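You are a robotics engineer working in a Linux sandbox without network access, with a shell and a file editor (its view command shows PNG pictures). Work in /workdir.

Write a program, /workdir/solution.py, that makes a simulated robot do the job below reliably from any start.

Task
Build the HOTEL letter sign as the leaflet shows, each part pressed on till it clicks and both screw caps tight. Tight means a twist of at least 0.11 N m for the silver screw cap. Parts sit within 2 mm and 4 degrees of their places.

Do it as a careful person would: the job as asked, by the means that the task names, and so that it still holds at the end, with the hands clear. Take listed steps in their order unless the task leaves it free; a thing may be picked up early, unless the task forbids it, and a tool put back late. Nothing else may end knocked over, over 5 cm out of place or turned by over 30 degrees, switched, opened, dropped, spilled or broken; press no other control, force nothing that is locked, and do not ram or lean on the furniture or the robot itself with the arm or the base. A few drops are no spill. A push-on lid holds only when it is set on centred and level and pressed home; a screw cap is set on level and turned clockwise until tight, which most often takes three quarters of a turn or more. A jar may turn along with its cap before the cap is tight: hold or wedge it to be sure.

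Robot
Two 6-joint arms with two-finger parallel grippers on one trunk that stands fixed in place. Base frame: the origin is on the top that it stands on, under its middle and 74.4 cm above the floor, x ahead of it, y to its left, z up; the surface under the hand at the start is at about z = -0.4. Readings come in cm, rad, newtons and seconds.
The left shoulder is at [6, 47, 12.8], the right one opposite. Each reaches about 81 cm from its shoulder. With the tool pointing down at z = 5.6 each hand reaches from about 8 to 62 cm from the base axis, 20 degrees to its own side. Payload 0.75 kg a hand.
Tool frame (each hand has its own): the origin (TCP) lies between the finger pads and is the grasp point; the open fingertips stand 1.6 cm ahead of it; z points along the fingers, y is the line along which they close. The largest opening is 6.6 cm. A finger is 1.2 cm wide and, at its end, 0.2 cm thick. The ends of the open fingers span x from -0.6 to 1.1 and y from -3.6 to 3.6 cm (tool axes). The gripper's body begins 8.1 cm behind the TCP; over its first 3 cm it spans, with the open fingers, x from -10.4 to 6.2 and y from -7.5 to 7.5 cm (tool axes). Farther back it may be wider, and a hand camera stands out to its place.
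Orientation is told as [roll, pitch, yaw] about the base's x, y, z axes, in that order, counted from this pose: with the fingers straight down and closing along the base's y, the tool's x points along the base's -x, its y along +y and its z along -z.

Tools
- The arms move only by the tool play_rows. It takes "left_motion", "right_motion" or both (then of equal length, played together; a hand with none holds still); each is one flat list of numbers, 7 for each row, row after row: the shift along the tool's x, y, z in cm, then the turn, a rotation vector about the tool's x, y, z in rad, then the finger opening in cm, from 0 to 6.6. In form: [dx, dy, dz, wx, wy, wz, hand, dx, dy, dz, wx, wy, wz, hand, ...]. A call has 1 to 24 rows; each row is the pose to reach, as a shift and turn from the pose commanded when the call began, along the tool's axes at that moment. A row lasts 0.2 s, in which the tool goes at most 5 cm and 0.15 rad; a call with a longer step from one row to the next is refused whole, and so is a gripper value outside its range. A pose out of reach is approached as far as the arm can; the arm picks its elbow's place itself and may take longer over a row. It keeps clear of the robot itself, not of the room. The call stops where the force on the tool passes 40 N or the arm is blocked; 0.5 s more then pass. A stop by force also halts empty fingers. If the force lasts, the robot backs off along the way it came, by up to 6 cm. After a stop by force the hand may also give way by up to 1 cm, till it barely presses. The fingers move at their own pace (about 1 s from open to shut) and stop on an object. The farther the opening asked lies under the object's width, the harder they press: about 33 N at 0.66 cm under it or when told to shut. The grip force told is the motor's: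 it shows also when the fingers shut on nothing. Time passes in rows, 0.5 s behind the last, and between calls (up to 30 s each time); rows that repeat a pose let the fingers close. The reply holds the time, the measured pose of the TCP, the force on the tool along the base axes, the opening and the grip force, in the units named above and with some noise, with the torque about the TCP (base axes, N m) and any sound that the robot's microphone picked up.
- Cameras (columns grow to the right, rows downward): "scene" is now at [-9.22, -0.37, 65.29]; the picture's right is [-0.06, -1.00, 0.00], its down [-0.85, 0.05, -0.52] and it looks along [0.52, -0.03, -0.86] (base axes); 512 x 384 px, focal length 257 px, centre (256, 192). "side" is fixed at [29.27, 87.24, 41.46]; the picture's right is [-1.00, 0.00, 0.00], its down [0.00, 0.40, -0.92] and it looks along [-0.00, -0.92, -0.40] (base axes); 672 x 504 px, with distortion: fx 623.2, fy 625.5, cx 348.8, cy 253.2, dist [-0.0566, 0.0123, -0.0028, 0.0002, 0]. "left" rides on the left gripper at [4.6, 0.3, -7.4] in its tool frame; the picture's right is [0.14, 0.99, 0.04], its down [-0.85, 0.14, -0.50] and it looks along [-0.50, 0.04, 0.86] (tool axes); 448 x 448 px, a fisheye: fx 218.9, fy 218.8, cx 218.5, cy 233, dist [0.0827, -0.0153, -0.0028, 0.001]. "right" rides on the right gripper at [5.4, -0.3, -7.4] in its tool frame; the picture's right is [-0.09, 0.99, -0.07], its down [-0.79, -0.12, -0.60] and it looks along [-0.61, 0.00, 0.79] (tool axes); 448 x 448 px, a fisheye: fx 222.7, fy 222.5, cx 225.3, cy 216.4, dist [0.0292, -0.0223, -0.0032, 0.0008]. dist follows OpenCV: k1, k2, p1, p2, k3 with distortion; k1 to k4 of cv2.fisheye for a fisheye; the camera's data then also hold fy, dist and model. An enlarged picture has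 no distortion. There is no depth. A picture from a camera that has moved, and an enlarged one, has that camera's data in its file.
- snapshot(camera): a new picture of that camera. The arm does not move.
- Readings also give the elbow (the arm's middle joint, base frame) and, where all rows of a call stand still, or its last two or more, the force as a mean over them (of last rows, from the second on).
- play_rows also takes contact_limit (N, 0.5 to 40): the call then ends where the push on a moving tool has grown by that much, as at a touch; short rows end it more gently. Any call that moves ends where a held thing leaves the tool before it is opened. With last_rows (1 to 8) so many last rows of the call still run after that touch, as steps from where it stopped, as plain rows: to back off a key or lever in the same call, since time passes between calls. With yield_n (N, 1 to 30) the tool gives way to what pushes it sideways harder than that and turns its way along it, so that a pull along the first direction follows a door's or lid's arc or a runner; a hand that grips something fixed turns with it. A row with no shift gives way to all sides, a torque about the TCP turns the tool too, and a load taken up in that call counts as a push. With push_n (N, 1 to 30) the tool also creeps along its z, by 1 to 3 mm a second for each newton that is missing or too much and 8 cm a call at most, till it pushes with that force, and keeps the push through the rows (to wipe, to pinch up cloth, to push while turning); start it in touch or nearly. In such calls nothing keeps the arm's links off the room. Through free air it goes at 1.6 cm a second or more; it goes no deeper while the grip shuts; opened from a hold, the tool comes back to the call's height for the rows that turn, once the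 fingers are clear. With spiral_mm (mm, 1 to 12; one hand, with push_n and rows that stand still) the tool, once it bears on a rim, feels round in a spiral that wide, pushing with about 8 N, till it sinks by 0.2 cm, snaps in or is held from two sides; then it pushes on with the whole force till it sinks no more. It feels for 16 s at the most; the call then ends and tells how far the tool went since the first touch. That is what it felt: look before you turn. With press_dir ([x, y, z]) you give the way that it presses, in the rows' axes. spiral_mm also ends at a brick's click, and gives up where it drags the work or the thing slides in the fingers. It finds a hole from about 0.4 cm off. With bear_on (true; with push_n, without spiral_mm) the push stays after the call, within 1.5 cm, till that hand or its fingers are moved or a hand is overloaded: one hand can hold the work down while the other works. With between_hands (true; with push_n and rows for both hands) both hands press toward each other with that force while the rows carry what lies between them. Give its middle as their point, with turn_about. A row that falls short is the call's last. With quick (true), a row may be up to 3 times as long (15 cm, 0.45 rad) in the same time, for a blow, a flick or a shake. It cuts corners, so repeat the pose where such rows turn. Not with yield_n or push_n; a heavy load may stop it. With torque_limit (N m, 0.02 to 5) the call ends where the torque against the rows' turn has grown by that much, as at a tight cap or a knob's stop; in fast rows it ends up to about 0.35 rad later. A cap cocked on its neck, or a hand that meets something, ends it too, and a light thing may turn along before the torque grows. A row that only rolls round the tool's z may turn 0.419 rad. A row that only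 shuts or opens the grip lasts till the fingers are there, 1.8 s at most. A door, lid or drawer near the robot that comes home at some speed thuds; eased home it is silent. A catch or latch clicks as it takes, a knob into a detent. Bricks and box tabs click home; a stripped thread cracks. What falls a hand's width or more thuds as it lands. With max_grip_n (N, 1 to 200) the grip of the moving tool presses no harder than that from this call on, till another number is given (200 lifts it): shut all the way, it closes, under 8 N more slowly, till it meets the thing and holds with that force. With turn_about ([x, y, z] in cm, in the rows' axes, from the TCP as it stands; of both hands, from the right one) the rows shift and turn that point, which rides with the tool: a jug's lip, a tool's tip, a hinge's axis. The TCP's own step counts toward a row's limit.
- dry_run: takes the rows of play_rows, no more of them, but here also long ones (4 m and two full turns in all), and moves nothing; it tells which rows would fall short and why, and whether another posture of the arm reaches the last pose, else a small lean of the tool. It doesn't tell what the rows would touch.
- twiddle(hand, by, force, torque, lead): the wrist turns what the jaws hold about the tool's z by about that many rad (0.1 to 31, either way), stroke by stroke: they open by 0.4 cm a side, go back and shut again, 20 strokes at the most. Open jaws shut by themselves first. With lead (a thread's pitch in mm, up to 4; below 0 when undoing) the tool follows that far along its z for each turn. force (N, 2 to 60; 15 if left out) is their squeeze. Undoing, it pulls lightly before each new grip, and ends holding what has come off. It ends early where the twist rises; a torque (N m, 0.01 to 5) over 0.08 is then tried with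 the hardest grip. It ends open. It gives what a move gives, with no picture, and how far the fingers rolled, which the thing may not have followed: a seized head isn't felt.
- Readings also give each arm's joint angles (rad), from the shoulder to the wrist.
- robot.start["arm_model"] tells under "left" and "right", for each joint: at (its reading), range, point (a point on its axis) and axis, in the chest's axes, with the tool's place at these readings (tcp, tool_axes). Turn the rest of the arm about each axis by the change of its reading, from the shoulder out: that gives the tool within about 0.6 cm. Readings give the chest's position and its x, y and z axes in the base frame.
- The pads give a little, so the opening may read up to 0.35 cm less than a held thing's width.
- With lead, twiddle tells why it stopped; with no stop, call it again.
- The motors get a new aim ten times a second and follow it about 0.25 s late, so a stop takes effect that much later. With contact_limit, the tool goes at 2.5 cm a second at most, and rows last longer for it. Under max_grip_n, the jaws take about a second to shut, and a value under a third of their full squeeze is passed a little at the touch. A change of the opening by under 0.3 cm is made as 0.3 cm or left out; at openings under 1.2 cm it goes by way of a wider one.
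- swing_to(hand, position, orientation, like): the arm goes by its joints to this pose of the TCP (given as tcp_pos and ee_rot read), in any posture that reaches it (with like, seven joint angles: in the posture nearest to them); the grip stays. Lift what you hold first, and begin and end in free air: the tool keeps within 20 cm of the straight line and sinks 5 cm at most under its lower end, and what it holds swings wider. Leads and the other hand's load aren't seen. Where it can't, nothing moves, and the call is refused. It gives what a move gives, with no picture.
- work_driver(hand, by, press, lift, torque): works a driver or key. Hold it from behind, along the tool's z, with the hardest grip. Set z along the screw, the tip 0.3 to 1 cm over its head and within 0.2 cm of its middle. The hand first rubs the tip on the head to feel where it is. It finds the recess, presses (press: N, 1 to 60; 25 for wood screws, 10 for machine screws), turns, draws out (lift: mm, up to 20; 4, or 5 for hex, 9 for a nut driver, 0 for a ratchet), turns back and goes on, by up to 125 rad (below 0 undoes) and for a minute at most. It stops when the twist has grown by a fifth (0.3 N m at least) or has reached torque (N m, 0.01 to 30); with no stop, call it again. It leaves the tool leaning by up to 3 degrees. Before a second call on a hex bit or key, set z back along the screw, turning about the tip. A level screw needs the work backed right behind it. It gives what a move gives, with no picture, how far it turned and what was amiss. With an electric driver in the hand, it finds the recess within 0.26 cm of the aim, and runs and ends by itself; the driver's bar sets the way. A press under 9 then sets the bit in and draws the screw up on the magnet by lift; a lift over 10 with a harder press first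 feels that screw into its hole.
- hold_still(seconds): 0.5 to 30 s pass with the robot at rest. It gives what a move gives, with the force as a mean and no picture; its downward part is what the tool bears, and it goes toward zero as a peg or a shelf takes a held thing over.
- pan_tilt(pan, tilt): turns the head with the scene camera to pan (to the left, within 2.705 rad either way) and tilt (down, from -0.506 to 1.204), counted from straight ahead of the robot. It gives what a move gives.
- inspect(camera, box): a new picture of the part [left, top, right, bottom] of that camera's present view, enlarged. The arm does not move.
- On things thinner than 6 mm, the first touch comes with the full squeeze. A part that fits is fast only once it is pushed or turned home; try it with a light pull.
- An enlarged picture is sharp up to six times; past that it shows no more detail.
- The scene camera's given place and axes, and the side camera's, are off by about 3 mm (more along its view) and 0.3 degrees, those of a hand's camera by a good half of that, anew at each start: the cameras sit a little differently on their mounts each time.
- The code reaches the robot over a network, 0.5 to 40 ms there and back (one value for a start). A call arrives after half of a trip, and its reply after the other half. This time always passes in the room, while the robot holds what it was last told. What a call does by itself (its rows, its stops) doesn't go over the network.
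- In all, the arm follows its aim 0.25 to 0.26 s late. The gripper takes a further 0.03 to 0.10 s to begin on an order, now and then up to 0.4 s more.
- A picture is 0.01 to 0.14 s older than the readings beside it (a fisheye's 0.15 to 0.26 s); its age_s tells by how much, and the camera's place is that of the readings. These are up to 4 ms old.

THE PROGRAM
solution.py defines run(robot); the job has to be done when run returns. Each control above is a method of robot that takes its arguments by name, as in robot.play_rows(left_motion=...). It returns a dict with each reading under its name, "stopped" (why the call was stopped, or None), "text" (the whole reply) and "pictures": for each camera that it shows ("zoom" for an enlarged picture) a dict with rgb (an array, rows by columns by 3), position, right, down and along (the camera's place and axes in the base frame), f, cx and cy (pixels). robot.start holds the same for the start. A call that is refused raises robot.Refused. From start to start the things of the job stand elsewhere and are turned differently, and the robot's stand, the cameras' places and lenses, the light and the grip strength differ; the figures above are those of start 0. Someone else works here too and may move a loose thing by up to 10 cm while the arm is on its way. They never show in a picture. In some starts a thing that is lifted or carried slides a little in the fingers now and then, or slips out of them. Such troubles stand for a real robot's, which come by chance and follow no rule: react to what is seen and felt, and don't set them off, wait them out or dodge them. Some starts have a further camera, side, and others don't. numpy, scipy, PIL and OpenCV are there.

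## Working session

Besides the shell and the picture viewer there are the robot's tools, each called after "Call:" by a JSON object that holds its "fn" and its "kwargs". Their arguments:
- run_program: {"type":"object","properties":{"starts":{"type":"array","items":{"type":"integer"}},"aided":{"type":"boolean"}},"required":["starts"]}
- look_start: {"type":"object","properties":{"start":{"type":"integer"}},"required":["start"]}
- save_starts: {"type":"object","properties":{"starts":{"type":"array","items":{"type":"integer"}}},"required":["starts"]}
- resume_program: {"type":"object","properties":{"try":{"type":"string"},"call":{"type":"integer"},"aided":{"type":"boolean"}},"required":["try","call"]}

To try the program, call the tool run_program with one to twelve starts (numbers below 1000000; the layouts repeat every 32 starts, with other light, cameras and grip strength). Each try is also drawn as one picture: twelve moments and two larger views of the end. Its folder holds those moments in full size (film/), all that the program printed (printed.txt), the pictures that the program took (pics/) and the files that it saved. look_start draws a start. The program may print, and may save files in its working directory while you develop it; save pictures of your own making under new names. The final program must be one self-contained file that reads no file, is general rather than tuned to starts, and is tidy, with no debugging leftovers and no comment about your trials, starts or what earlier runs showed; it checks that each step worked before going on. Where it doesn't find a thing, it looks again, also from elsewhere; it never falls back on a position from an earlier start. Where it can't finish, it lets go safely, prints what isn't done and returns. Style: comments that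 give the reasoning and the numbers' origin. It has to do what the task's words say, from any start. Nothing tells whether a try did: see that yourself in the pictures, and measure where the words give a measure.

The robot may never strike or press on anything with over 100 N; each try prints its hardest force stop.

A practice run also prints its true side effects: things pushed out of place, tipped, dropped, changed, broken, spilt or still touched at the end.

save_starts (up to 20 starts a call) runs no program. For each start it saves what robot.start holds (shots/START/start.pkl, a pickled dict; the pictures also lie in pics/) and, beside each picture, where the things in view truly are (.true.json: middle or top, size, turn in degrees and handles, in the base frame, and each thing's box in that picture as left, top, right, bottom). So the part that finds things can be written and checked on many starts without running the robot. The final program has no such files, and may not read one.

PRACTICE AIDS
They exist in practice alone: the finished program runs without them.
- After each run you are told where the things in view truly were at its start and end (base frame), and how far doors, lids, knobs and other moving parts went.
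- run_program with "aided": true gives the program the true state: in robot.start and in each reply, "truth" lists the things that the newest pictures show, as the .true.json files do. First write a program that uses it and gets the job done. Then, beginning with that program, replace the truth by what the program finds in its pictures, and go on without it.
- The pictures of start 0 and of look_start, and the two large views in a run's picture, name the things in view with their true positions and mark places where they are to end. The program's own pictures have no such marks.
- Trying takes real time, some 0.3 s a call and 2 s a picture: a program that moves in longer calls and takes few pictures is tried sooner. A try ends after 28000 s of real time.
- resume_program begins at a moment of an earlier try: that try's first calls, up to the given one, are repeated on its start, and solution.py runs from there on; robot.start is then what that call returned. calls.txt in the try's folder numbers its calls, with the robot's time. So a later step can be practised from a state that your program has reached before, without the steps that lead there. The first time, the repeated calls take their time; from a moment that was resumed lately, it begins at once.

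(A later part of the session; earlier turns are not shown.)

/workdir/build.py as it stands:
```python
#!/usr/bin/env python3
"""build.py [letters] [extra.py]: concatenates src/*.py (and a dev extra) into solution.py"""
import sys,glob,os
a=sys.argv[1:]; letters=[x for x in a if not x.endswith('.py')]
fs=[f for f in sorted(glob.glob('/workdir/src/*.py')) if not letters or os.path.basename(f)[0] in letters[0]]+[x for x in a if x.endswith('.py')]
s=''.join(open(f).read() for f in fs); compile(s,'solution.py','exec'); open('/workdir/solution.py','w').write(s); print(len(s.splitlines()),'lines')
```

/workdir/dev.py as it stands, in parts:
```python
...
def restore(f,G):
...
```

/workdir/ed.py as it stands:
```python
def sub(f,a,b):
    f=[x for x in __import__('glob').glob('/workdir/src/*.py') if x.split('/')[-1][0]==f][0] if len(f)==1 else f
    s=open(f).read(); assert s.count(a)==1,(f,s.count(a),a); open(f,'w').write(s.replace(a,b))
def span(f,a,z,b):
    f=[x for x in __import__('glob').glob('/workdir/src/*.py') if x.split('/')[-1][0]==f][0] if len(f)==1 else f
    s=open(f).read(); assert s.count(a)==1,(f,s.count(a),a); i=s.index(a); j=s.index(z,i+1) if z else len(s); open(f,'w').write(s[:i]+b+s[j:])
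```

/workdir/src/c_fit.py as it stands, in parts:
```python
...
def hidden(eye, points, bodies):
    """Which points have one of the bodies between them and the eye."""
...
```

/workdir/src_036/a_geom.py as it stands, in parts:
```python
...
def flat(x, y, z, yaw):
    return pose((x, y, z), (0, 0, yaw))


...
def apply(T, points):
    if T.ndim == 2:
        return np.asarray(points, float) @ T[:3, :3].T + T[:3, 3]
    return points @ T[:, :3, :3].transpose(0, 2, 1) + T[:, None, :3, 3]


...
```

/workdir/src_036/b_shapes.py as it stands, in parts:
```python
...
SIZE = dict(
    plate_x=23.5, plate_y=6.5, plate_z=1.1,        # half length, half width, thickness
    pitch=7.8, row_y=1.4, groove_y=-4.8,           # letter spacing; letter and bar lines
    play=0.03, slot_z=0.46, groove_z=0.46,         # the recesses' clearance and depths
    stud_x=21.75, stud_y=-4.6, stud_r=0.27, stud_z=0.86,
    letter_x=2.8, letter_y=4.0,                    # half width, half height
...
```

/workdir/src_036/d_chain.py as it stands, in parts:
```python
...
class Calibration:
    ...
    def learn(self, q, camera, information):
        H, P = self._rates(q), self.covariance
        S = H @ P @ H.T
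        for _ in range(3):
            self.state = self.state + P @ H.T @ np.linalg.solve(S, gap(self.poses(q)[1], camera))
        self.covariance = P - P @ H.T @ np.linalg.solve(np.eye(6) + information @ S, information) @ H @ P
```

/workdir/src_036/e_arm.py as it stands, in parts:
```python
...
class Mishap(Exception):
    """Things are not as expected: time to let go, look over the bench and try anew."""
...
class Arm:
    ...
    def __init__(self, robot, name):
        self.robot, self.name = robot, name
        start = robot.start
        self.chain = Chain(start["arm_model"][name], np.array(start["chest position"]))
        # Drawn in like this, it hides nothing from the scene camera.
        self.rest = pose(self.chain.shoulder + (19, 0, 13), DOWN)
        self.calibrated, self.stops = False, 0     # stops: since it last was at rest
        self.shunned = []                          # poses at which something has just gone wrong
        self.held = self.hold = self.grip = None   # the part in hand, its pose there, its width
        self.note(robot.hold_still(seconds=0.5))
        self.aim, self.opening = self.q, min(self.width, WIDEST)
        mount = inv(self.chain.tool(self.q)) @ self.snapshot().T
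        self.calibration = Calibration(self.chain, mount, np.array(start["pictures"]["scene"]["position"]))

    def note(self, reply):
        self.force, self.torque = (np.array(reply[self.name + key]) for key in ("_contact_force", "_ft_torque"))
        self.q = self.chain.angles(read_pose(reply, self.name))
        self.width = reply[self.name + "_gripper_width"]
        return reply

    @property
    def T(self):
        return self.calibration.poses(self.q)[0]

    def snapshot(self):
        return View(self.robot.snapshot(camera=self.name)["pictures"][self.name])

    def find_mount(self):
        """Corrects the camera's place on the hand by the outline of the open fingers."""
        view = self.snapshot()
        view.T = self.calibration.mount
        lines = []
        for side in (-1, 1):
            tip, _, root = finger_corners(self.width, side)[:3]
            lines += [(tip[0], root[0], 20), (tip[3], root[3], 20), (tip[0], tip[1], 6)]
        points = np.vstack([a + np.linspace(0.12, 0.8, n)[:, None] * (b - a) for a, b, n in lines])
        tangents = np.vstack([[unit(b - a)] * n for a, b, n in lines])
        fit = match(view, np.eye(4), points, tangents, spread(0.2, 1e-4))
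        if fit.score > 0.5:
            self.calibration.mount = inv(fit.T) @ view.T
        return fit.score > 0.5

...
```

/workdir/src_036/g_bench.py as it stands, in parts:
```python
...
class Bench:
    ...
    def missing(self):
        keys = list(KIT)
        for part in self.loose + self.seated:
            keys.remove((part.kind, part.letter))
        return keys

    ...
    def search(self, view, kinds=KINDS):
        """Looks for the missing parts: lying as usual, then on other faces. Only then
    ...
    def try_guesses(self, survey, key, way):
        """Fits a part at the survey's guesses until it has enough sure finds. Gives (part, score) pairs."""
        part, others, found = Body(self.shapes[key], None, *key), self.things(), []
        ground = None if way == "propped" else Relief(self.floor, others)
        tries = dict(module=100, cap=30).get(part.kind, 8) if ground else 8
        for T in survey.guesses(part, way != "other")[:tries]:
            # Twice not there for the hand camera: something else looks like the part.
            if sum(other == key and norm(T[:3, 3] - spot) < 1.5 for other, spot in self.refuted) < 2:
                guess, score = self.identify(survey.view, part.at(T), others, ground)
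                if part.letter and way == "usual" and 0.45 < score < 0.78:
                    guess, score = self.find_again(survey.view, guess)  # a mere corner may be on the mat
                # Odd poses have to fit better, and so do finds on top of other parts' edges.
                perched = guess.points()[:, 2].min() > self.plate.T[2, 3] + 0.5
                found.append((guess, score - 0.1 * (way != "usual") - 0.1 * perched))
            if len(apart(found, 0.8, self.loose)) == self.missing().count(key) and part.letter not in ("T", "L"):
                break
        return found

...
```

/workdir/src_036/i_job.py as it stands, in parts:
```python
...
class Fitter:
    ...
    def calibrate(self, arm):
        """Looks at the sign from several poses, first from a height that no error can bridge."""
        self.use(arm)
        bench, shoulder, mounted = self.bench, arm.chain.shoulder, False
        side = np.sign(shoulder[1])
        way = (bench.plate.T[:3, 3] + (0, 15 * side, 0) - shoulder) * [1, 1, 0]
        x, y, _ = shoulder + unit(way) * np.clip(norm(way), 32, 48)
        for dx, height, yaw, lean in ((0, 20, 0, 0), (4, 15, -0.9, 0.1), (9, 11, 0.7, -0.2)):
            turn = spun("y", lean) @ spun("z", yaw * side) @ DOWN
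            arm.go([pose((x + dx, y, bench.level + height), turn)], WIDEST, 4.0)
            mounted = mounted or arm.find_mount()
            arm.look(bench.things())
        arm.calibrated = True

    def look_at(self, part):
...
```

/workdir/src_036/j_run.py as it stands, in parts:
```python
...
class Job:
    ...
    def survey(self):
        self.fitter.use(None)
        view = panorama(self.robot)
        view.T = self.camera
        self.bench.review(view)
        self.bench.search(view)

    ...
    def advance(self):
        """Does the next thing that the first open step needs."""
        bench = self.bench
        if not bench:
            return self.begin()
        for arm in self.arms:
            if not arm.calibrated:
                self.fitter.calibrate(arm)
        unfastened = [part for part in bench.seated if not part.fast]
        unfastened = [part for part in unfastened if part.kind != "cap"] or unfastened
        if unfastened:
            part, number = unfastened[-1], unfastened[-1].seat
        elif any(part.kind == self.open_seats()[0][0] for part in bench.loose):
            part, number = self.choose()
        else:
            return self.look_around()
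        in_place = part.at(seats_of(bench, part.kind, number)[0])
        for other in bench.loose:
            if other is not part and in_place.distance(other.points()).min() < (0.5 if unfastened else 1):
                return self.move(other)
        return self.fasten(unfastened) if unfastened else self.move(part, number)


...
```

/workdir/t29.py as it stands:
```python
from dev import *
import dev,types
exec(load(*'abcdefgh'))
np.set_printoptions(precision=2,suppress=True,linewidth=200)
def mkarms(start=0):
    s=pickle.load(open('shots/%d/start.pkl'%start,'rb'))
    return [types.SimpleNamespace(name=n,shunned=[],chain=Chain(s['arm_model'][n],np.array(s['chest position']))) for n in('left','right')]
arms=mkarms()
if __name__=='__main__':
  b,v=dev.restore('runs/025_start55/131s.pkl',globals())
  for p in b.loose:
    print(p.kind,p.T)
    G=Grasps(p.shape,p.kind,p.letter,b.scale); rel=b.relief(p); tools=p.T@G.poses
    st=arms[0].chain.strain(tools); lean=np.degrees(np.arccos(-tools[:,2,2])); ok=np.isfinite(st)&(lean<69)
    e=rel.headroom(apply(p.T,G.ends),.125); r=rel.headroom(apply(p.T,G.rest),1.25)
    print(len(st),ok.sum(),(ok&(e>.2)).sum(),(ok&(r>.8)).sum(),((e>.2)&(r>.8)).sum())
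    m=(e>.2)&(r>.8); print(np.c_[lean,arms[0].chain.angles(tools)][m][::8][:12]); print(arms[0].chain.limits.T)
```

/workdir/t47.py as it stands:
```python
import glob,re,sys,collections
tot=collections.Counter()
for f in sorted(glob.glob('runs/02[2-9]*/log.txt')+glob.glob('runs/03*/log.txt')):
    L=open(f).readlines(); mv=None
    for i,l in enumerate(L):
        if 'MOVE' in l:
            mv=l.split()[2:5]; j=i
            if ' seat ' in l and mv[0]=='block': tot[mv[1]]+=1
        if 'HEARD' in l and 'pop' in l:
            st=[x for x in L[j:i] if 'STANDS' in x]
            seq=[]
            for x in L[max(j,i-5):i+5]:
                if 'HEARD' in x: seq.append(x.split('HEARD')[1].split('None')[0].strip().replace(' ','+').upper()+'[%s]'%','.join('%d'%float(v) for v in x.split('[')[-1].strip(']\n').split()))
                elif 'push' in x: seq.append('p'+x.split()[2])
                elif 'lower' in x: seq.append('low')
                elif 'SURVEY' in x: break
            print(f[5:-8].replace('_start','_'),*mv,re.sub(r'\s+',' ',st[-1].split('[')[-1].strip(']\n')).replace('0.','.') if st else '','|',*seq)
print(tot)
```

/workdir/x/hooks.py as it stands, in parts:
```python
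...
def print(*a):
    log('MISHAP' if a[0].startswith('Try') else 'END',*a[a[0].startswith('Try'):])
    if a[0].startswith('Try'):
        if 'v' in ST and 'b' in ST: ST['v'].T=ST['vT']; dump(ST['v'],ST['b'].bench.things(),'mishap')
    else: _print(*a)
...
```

```bash
cd /workdir && sed -n '/^class Survey/,$p' src/f_survey.py; sed -n '/^def pressing_pose/,/^def /p' src/h_plan.py; diff <(sed -n '/^def pressing_pose/,/^def /p' src_032/h_plan.py) <(sed -n '/^def pressing_pose/,/^def /p' src/h_plan.py); python3 t47.py | tail -25
```

```text
class Survey:
    """Searches a panorama for parts: first coarsely in a view from straight above."""

    DENSITY, TILE, MARGIN = 5, 70, 56              # px/cm; px; px, for half a bar

    def __init__(self, view, mat, level, grey):
        self.view, self.mat, self.level = view, mat, level
        eye = view.T[:3, 3]
        # 70 x 140 cm of the table, and the margin.
        size = np.array([10, 5]) * self.TILE + 2 * self.MARGIN
        cx, cy = size / 2 + self.DENSITY * (np.array([4, 36]) - eye[1::-1])
        self.above = View(dict(rgb=np.zeros((1, 1, 3)), position=eye, right=(0, -1, 0),
                               down=(-1, 0, 0), along=-UP, cx=cx, cy=cy,
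                               f=self.DENSITY * (eye[2] - level)))
        self.floor = self.above.on_level(np.stack(np.meshgrid(*map(np.arange, size)), -1), level)
        pixels = view.project(self.floor)
        rgb = view.sample(pixels, cv2.GaussianBlur(view.rgb, (0, 0), 1.0))
        self.free = view.shows(pixels)
        self.field = edge_field(rgb, 0.5, 0.025)
        self.tints = tints(rgb, grey)

    def covers(self, points):
        """The parts are laid out on or by the mat. Under 8 px/cm, a module can't be told from clutter."""
        return (self.mat.distance(points) < 17) & (norm(points - self.view.T[:3, 3]) < self.view.f[0] / 8)

    def rule_out(self, bodies, supports=()):
        """Blanks what the bodies hide, their edges, and those of what a part may lie on."""
        edges = self.above.project(visible_edges(self.view, [*bodies, *supports], spacing=1)[0])
        for pixel in np.int32(edges.round()):
            cv2.circle(self.field, pixel, 2, 0, -1)
        points = self.floor[self.free] + 0.1 * UP
        self.free[self.free] = ~np.concatenate([hidden(self.view.T[:3, 3], part, bodies)
                                                for part in np.array_split(points, 20)])

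    def clutter(self):
        """Where things lie that are too large for parts: over 3 cm wide and 90 cm2."""
        odd = (self.tints["block"] < 0.8) | (cv2.blur(norm(self.field), (11, 11)) > 0.3)
        odd &= self.free & (self.mat.distance(self.floor) > 1)
        odd = cv2.morphologyEx(np.uint8(odd), cv2.MORPH_OPEN, np.ones((3 * self.DENSITY,) * 2))
        labels = cv2.connectedComponents(odd)[1]
        odd &= (np.bincount(labels.ravel()) > 90 * self.DENSITY ** 2)[labels]
        return cv2.dilate(odd, np.ones((7, 7)))

    def guesses(self, part, usual):
        """Poses at which the part's outline and colour fit, best first."""
        free = self.free & self.covers(self.floor)
        tint = np.where(free, self.tints[part.kind], 0.3).astype(np.float32)
        field = self.field * free[..., None]
        n, found = self.TILE, []
        yellow = cv2.dilate(np.float32(self.tints["face"] * free), np.ones((3, 3)))
        maps = np.stack([field[..., 0], field[..., 1], tint, yellow])
        windows = np.lib.stride_tricks.sliding_window_view(maps, (n, n), (1, 2))
        busy = (tint > 0.7) & (norm(field) > 0.15)
        turns = resting_turns(part.kind, part.letter, usual)
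        for top, left in itertools.product(*(range(self.MARGIN, side - self.MARGIN, n)
                                             for side in tint.shape)):
            if busy[top - 10:top + n + 10, left - 10:left + n + 10].sum() < 10:
                continue
            middle = np.array([left, top]) + n // 2
            poses, scores = [], []
            for turn in turns:
                height = self.level - apply(turn, part.shape.points)[:, 2].min()
                poses.append(pose(self.above.on_level(middle, height)) @ turn)
                layers, spots, weights = self._template(part.at(poses[-1]))
                spots = spots - n // 2
                scores.append(np.tensordot(weights, windows[layers, spots[:, 1], spots[:, 0]], 1))
            which, best = np.argmax(scores, 0), np.max(scores, 0)
            for row, column in np.argwhere(best == cv2.dilate(best, np.ones((9, 9)))):
                found.append((best[row, column], (left + column, top + row), poses[which[row, column]]))
        found.sort(key=lambda guess: -guess[0])
        kept = []
        for _, pixel, T in found[:120]:
            T = pose(self.above.on_level(pixel, T[2, 3]), T[:3, :3])
            if self.covers(T[:3, 3]) and all(norm(gap(T, other)) > 0.8 for other in kept):
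                kept.append(T)
        return kept

    def _template(self, body):
        """Which of the maps to read where, and with what weight: edges, the body's
        colour, and LEDs, which are all that sets a module off from the grey table."""
        shape, R, points = body.shape, body.T[:3, :3], body.points()
        front = np.einsum("nfi,ni->nf", shape.normals @ R.T, self.above.T[:3, 3] - points) > 0
        keep = np.flatnonzero((front[:, 0] != front[:, 1]) | front.all(1) & (shape.kinds == OUTER))
        keep = keep[np.linspace(0, len(keep) - 1, 60).astype(int)]
        pixels, along = in_picture(self.above, points[keep], unit(shape.tangents[keep] @ R.T))
        inside = self.above.project(apply(body.T, shape.core[:16]))
        leds = self.above.project(points[shape.kinds == PRINTED][::4])
        counts = [60, 60, len(inside), len(leds)]
        return (np.repeat(range(4), counts), np.int32(np.vstack([pixels, pixels, inside, leds]).round()),
                np.float32(np.r_[doubled(along).T.ravel() / 60, np.repeat([1 / len(inside), 0.08], counts[2:])]))
def pressing_pose(arm, part, seat, scale):
    """The upright hand with its fingertips on top of a seated part: strain, pose, opening."""
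    # The two tips press on either side of the catch: of the part's middle or, on a block, of its
    # module. Even on a module they are apart: pressed 2 mm off its middle, it tips and doesn't click.
    x, spots = SIZE["letter_x"] - SIZE["stem"] / 2, np.array([(-0.27, 0), (0.27, 0)])
    if part.letter not in ("", "T"):
        wide = dict(H=((-x, 0), (x, 0)), O=((-x, 0), (x, 0)), E=((-x, 0), (1.05, 0)), L=((-1.4, 1.9), (0.85, -2.85)))
        spots = spots - (x, 0) if part.kind == "block" else np.array(wide[part.letter])
    a, b = scale * spots
    top = seat @ flat(*(a + b) / 2, part.shape.half[2], np.arctan2(*(b - a)[::-1]))
    poses = np.array([top @ pose(turn=spun("z", yaw) @ DOWN) @ pose(-TIP) for yaw in (-np.pi / 2, np.pi / 2)])
    strain = arm.chain.strain(poses)
    return strain.min(), poses[strain.argmin()], norm(b - a)


def seating_costs(bench, arms, part, seats, relief):
3,7c3,9
<     # The two tips press on either side of the part's middle, clear of a block's pegs.
<     # Even on a module they are apart: pressed 2 mm off its middle, it tips and doesn't click.
<     x = SIZE["letter_x"] - SIZE["stem"] / 2
<     spots = dict(H=((-x, 0), (x, 0)), O=((-x, 0), (x, 0)), E=((-x, 0), (1.05, 0)), L=((-1.4, 1.9), (0.85, -2.85)))
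<     a, b = scale * np.array(spots.get(part.letter, ((-0.27, 0), (0.27, 0))))
---
>     # The two tips press on either side of the catch: of the part's middle or, on a block, of its
>     # module. Even on a module they are apart: pressed 2 mm off its middle, it tips and doesn't click.
>     x, spots = SIZE["letter_x"] - SIZE["stem"] / 2, np.array([(-0.27, 0), (0.27, 0)])
>     if part.letter not in ("", "T"):
>         wide = dict(H=((-x, 0), (x, 0)), O=((-x, 0), (x, 0)), E=((-x, 0), (1.05, 0)), L=((-1.4, 1.9), (0.85, -2.85)))
>         spots = spots - (x, 0) if part.kind == "block" else np.array(wide[part.letter])
>     a, b = scale * spots
031_72 block O left  .03 .04 .14 . . -.01 | low low p18 SNAP,+POP[2,0,23] SNAP[2,-4,23]
031_76 block H left  .05 .03 .11 -. . .  | low low SNAP[1,2,16] p18 POP[-1,1,0] SNAP[0,0,0]
031_85 block E right  .02 -.03 .11 -. -. .  | low low SNAP,+POP[-3,0,18] SNAP[-3,-3,22]
031_87 block O left -.05 -.01 .13 -.01 -.01 -.  | low low SNAP[0,0,15] p18 POP[0,0,-1] SNAP[-1,1,0]
032_103 block H left  .06 .02 .2 .01 -. -.  | low low p18 SNAP,+POP[2,0,25] SNAP[0,0,-1]
033_115 block E right  .03 -.04 .14 -.01 . .  | low low p18 SNAP,+POP[-1,3,25] SNAP[0,0,-1]
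033_115 block L right  .03 -.02 .2 -. . .  | low low p18 SNAP,+POP[0,3,24] SNAP[0,0,-1]
033_126 block H left  .03 .06 .16 -. -. .  | low low SNAP[0,-1,16] p18 POP[0,0,0] SNAP[-1,2,1]
034_108 block H left .07 .05 .13 . .01 .01 | low low SNAP[2,-2,16] p18 POP[-1,1,0] SNAP[0,0,-1]
034_112 block L right .05 .01 .13 . . .01 | low low p18 SNAP,+POP[0,2,21] SNAP[0,0,-3]
034_112 block E right  .01 -.05 .1 -. -. .  | low low SNAP[-2,1,17] p18 POP[0,0,-1] SNAP[0,-1,0]
036_117 module right [  | POP[-1,-1,1] low
036_117 module right [  | POP[1,0,1] low
036_117 module right [  | POP[0,-1,0] low
036_117 module right [  | POP[0,-1,0] low
036_117 module right [  | POP[-1,-1,0] low
036_117 module right [  | POP[0,0,1] low
036_117 module right [  | POP[0,-1,0] low
036_117 module right [26.63  | POP[1,0,0] low
036_117 module right [  | POP[0,0,1] low
036_117 module right [26.65  | POP[-1,-2,1] low
036_117 module right [  | POP[0,0,1] low
036_135 block H left  .06 .03 .16 -. -. .01 | low p18 p24 SNAP[1,-1,27] p29 POP[-1,2,0] SNAP[0,1,0]
036_140 block O left  .05 .03 .16 -. . .  | low p18 p24 SNAP[2,-1,30] p29 POP[0,2,-1] SNAP[0,0,0]
Counter({'E': 110, 'O': 109, 'T': 109, 'H': 108, 'L': 106})
```

```bash
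cd /workdir && python3 - <<'EOF'
from ed import *
span('h','    # The two tips press on either side of the catch','    top = seat @ flat(*(a + b)','''    # The two tips press on either side of the part's middle, clear of a block's pegs.
    # Even on a module they are apart: pressed 2 mm off its middle, it tips and doesn't click.
    x = SIZE["letter_x"] - SIZE["stem"] / 2
    spots = dict(H=((-x, 0), (x, 0)), O=((-x, 0), (x, 0)), E=((-x, 0), (1.05, 0)), L=((-1.4, 1.9), (0.85, -2.85)))
    a, b = scale * np.array(spots.get(part.letter, ((-0.27, 0), (0.27, 0))))
''')
sub('g','''        tries = dict(module=100, cap=30).get(part.kind, 8) if ground else 8
''','''        tries = dict(module=100, cap=30).get(part.kind, 8) if ground else 8
        twins = [apply(body.T, body.shape.core) for body in others if (body.kind, body.letter) == key]
''')
sub('g','''                found.append((guess, score - 0.1 * (way != "usual") - 0.1 * perched))
''','''                # A find that hides a known part of its kind is that part, taken to be nearer.
                if all(hidden(survey.view.T[:3, 3], core, [guess]).mean() < 0.4 for core in twins):
                    found.append((guess, score - 0.1 * (way != "usual") - 0.1 * perched))
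''')
sub('e','''        self.calibrated, self.stops = False, 0     # stops: since it last was at rest
''','''        self.fixes = self.stops = 0                # looks that gave its pose; stops since it last rested
''')
sub('e','''        if fit.score > 0.5:
            self.calibration.learn(self.q, view.T, fit.information / 2)
''','''        # While the search is wide, a wrong pose may score up to 0.7.
        if fit.score > (0.5 if self.calibrated else 0.72):
            self.calibration.learn(self.q, view.T, fit.information / 2)
            self.fixes += 1
''')
sub('e','''    def snapshot(self):
''','''    @property
    def calibrated(self):
        return self.fixes >= 3

    def snapshot(self):
''')
sub('i','''        arm.calibrated = True
''','''        if not arm.calibrated:
            raise Mishap("the hand camera doesn't see the bench as it should")
''')
EOF
grep -n "calibrated" src/*.py x/hooks.py; cat > t50.py <<'EOF'
from t29 import *
import t29,time
for f in('016s','047s','051s'):
    b,v=dev.restore('runs/036_start117/%s.pkl'%f,vars(t29))
    b.loose=[p for p in b.loose if not(p.kind=='module' and p.T[2,3]>1.9 and p.T[0,3]>26)]
    b.refuted=[(('module',''),np.array([35.4,25.4,1.1]))]*2
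    t=time.time(); print(b.missing()); b.search(v); print(f,b.missing(),[p.T[:3,3] for p in b.loose if p.kind=='module'],time.time()-t)
EOF
python3 t50.py
```

```text
src/e_arm.py:94:    def calibrated(self):
src/e_arm.py:145:        if fit.score > (0.5 if self.calibrated else 0.72):
src/i_job.py:39:        if not arm.calibrated:
src/j_run.py:168:            if not arm.calibrated:
x/hooks.py:67:hook(Fitter,'calibrate',None,lambda s,r,c,a:log('calibrated',s.arm.name,ST['l']))
[('module', '')]
016s [('module', '')] [array([47.78, 16.59,  1.12]), array([46.48, -5.16,  1.11]), array([46.23,  9.48,  1.12])] 22.054044485092163
[('module', '')]
047s [('module', '')] [] 22.059449911117554
[('module', '')]
051s [('module', '')] [] 20.01162576675415
```

```bash
cd /workdir && ./build.py x/hooks.py && python3 -c "import solution" && wc -l solution.py
```

```text
2357 lines
2357 solution.py
```

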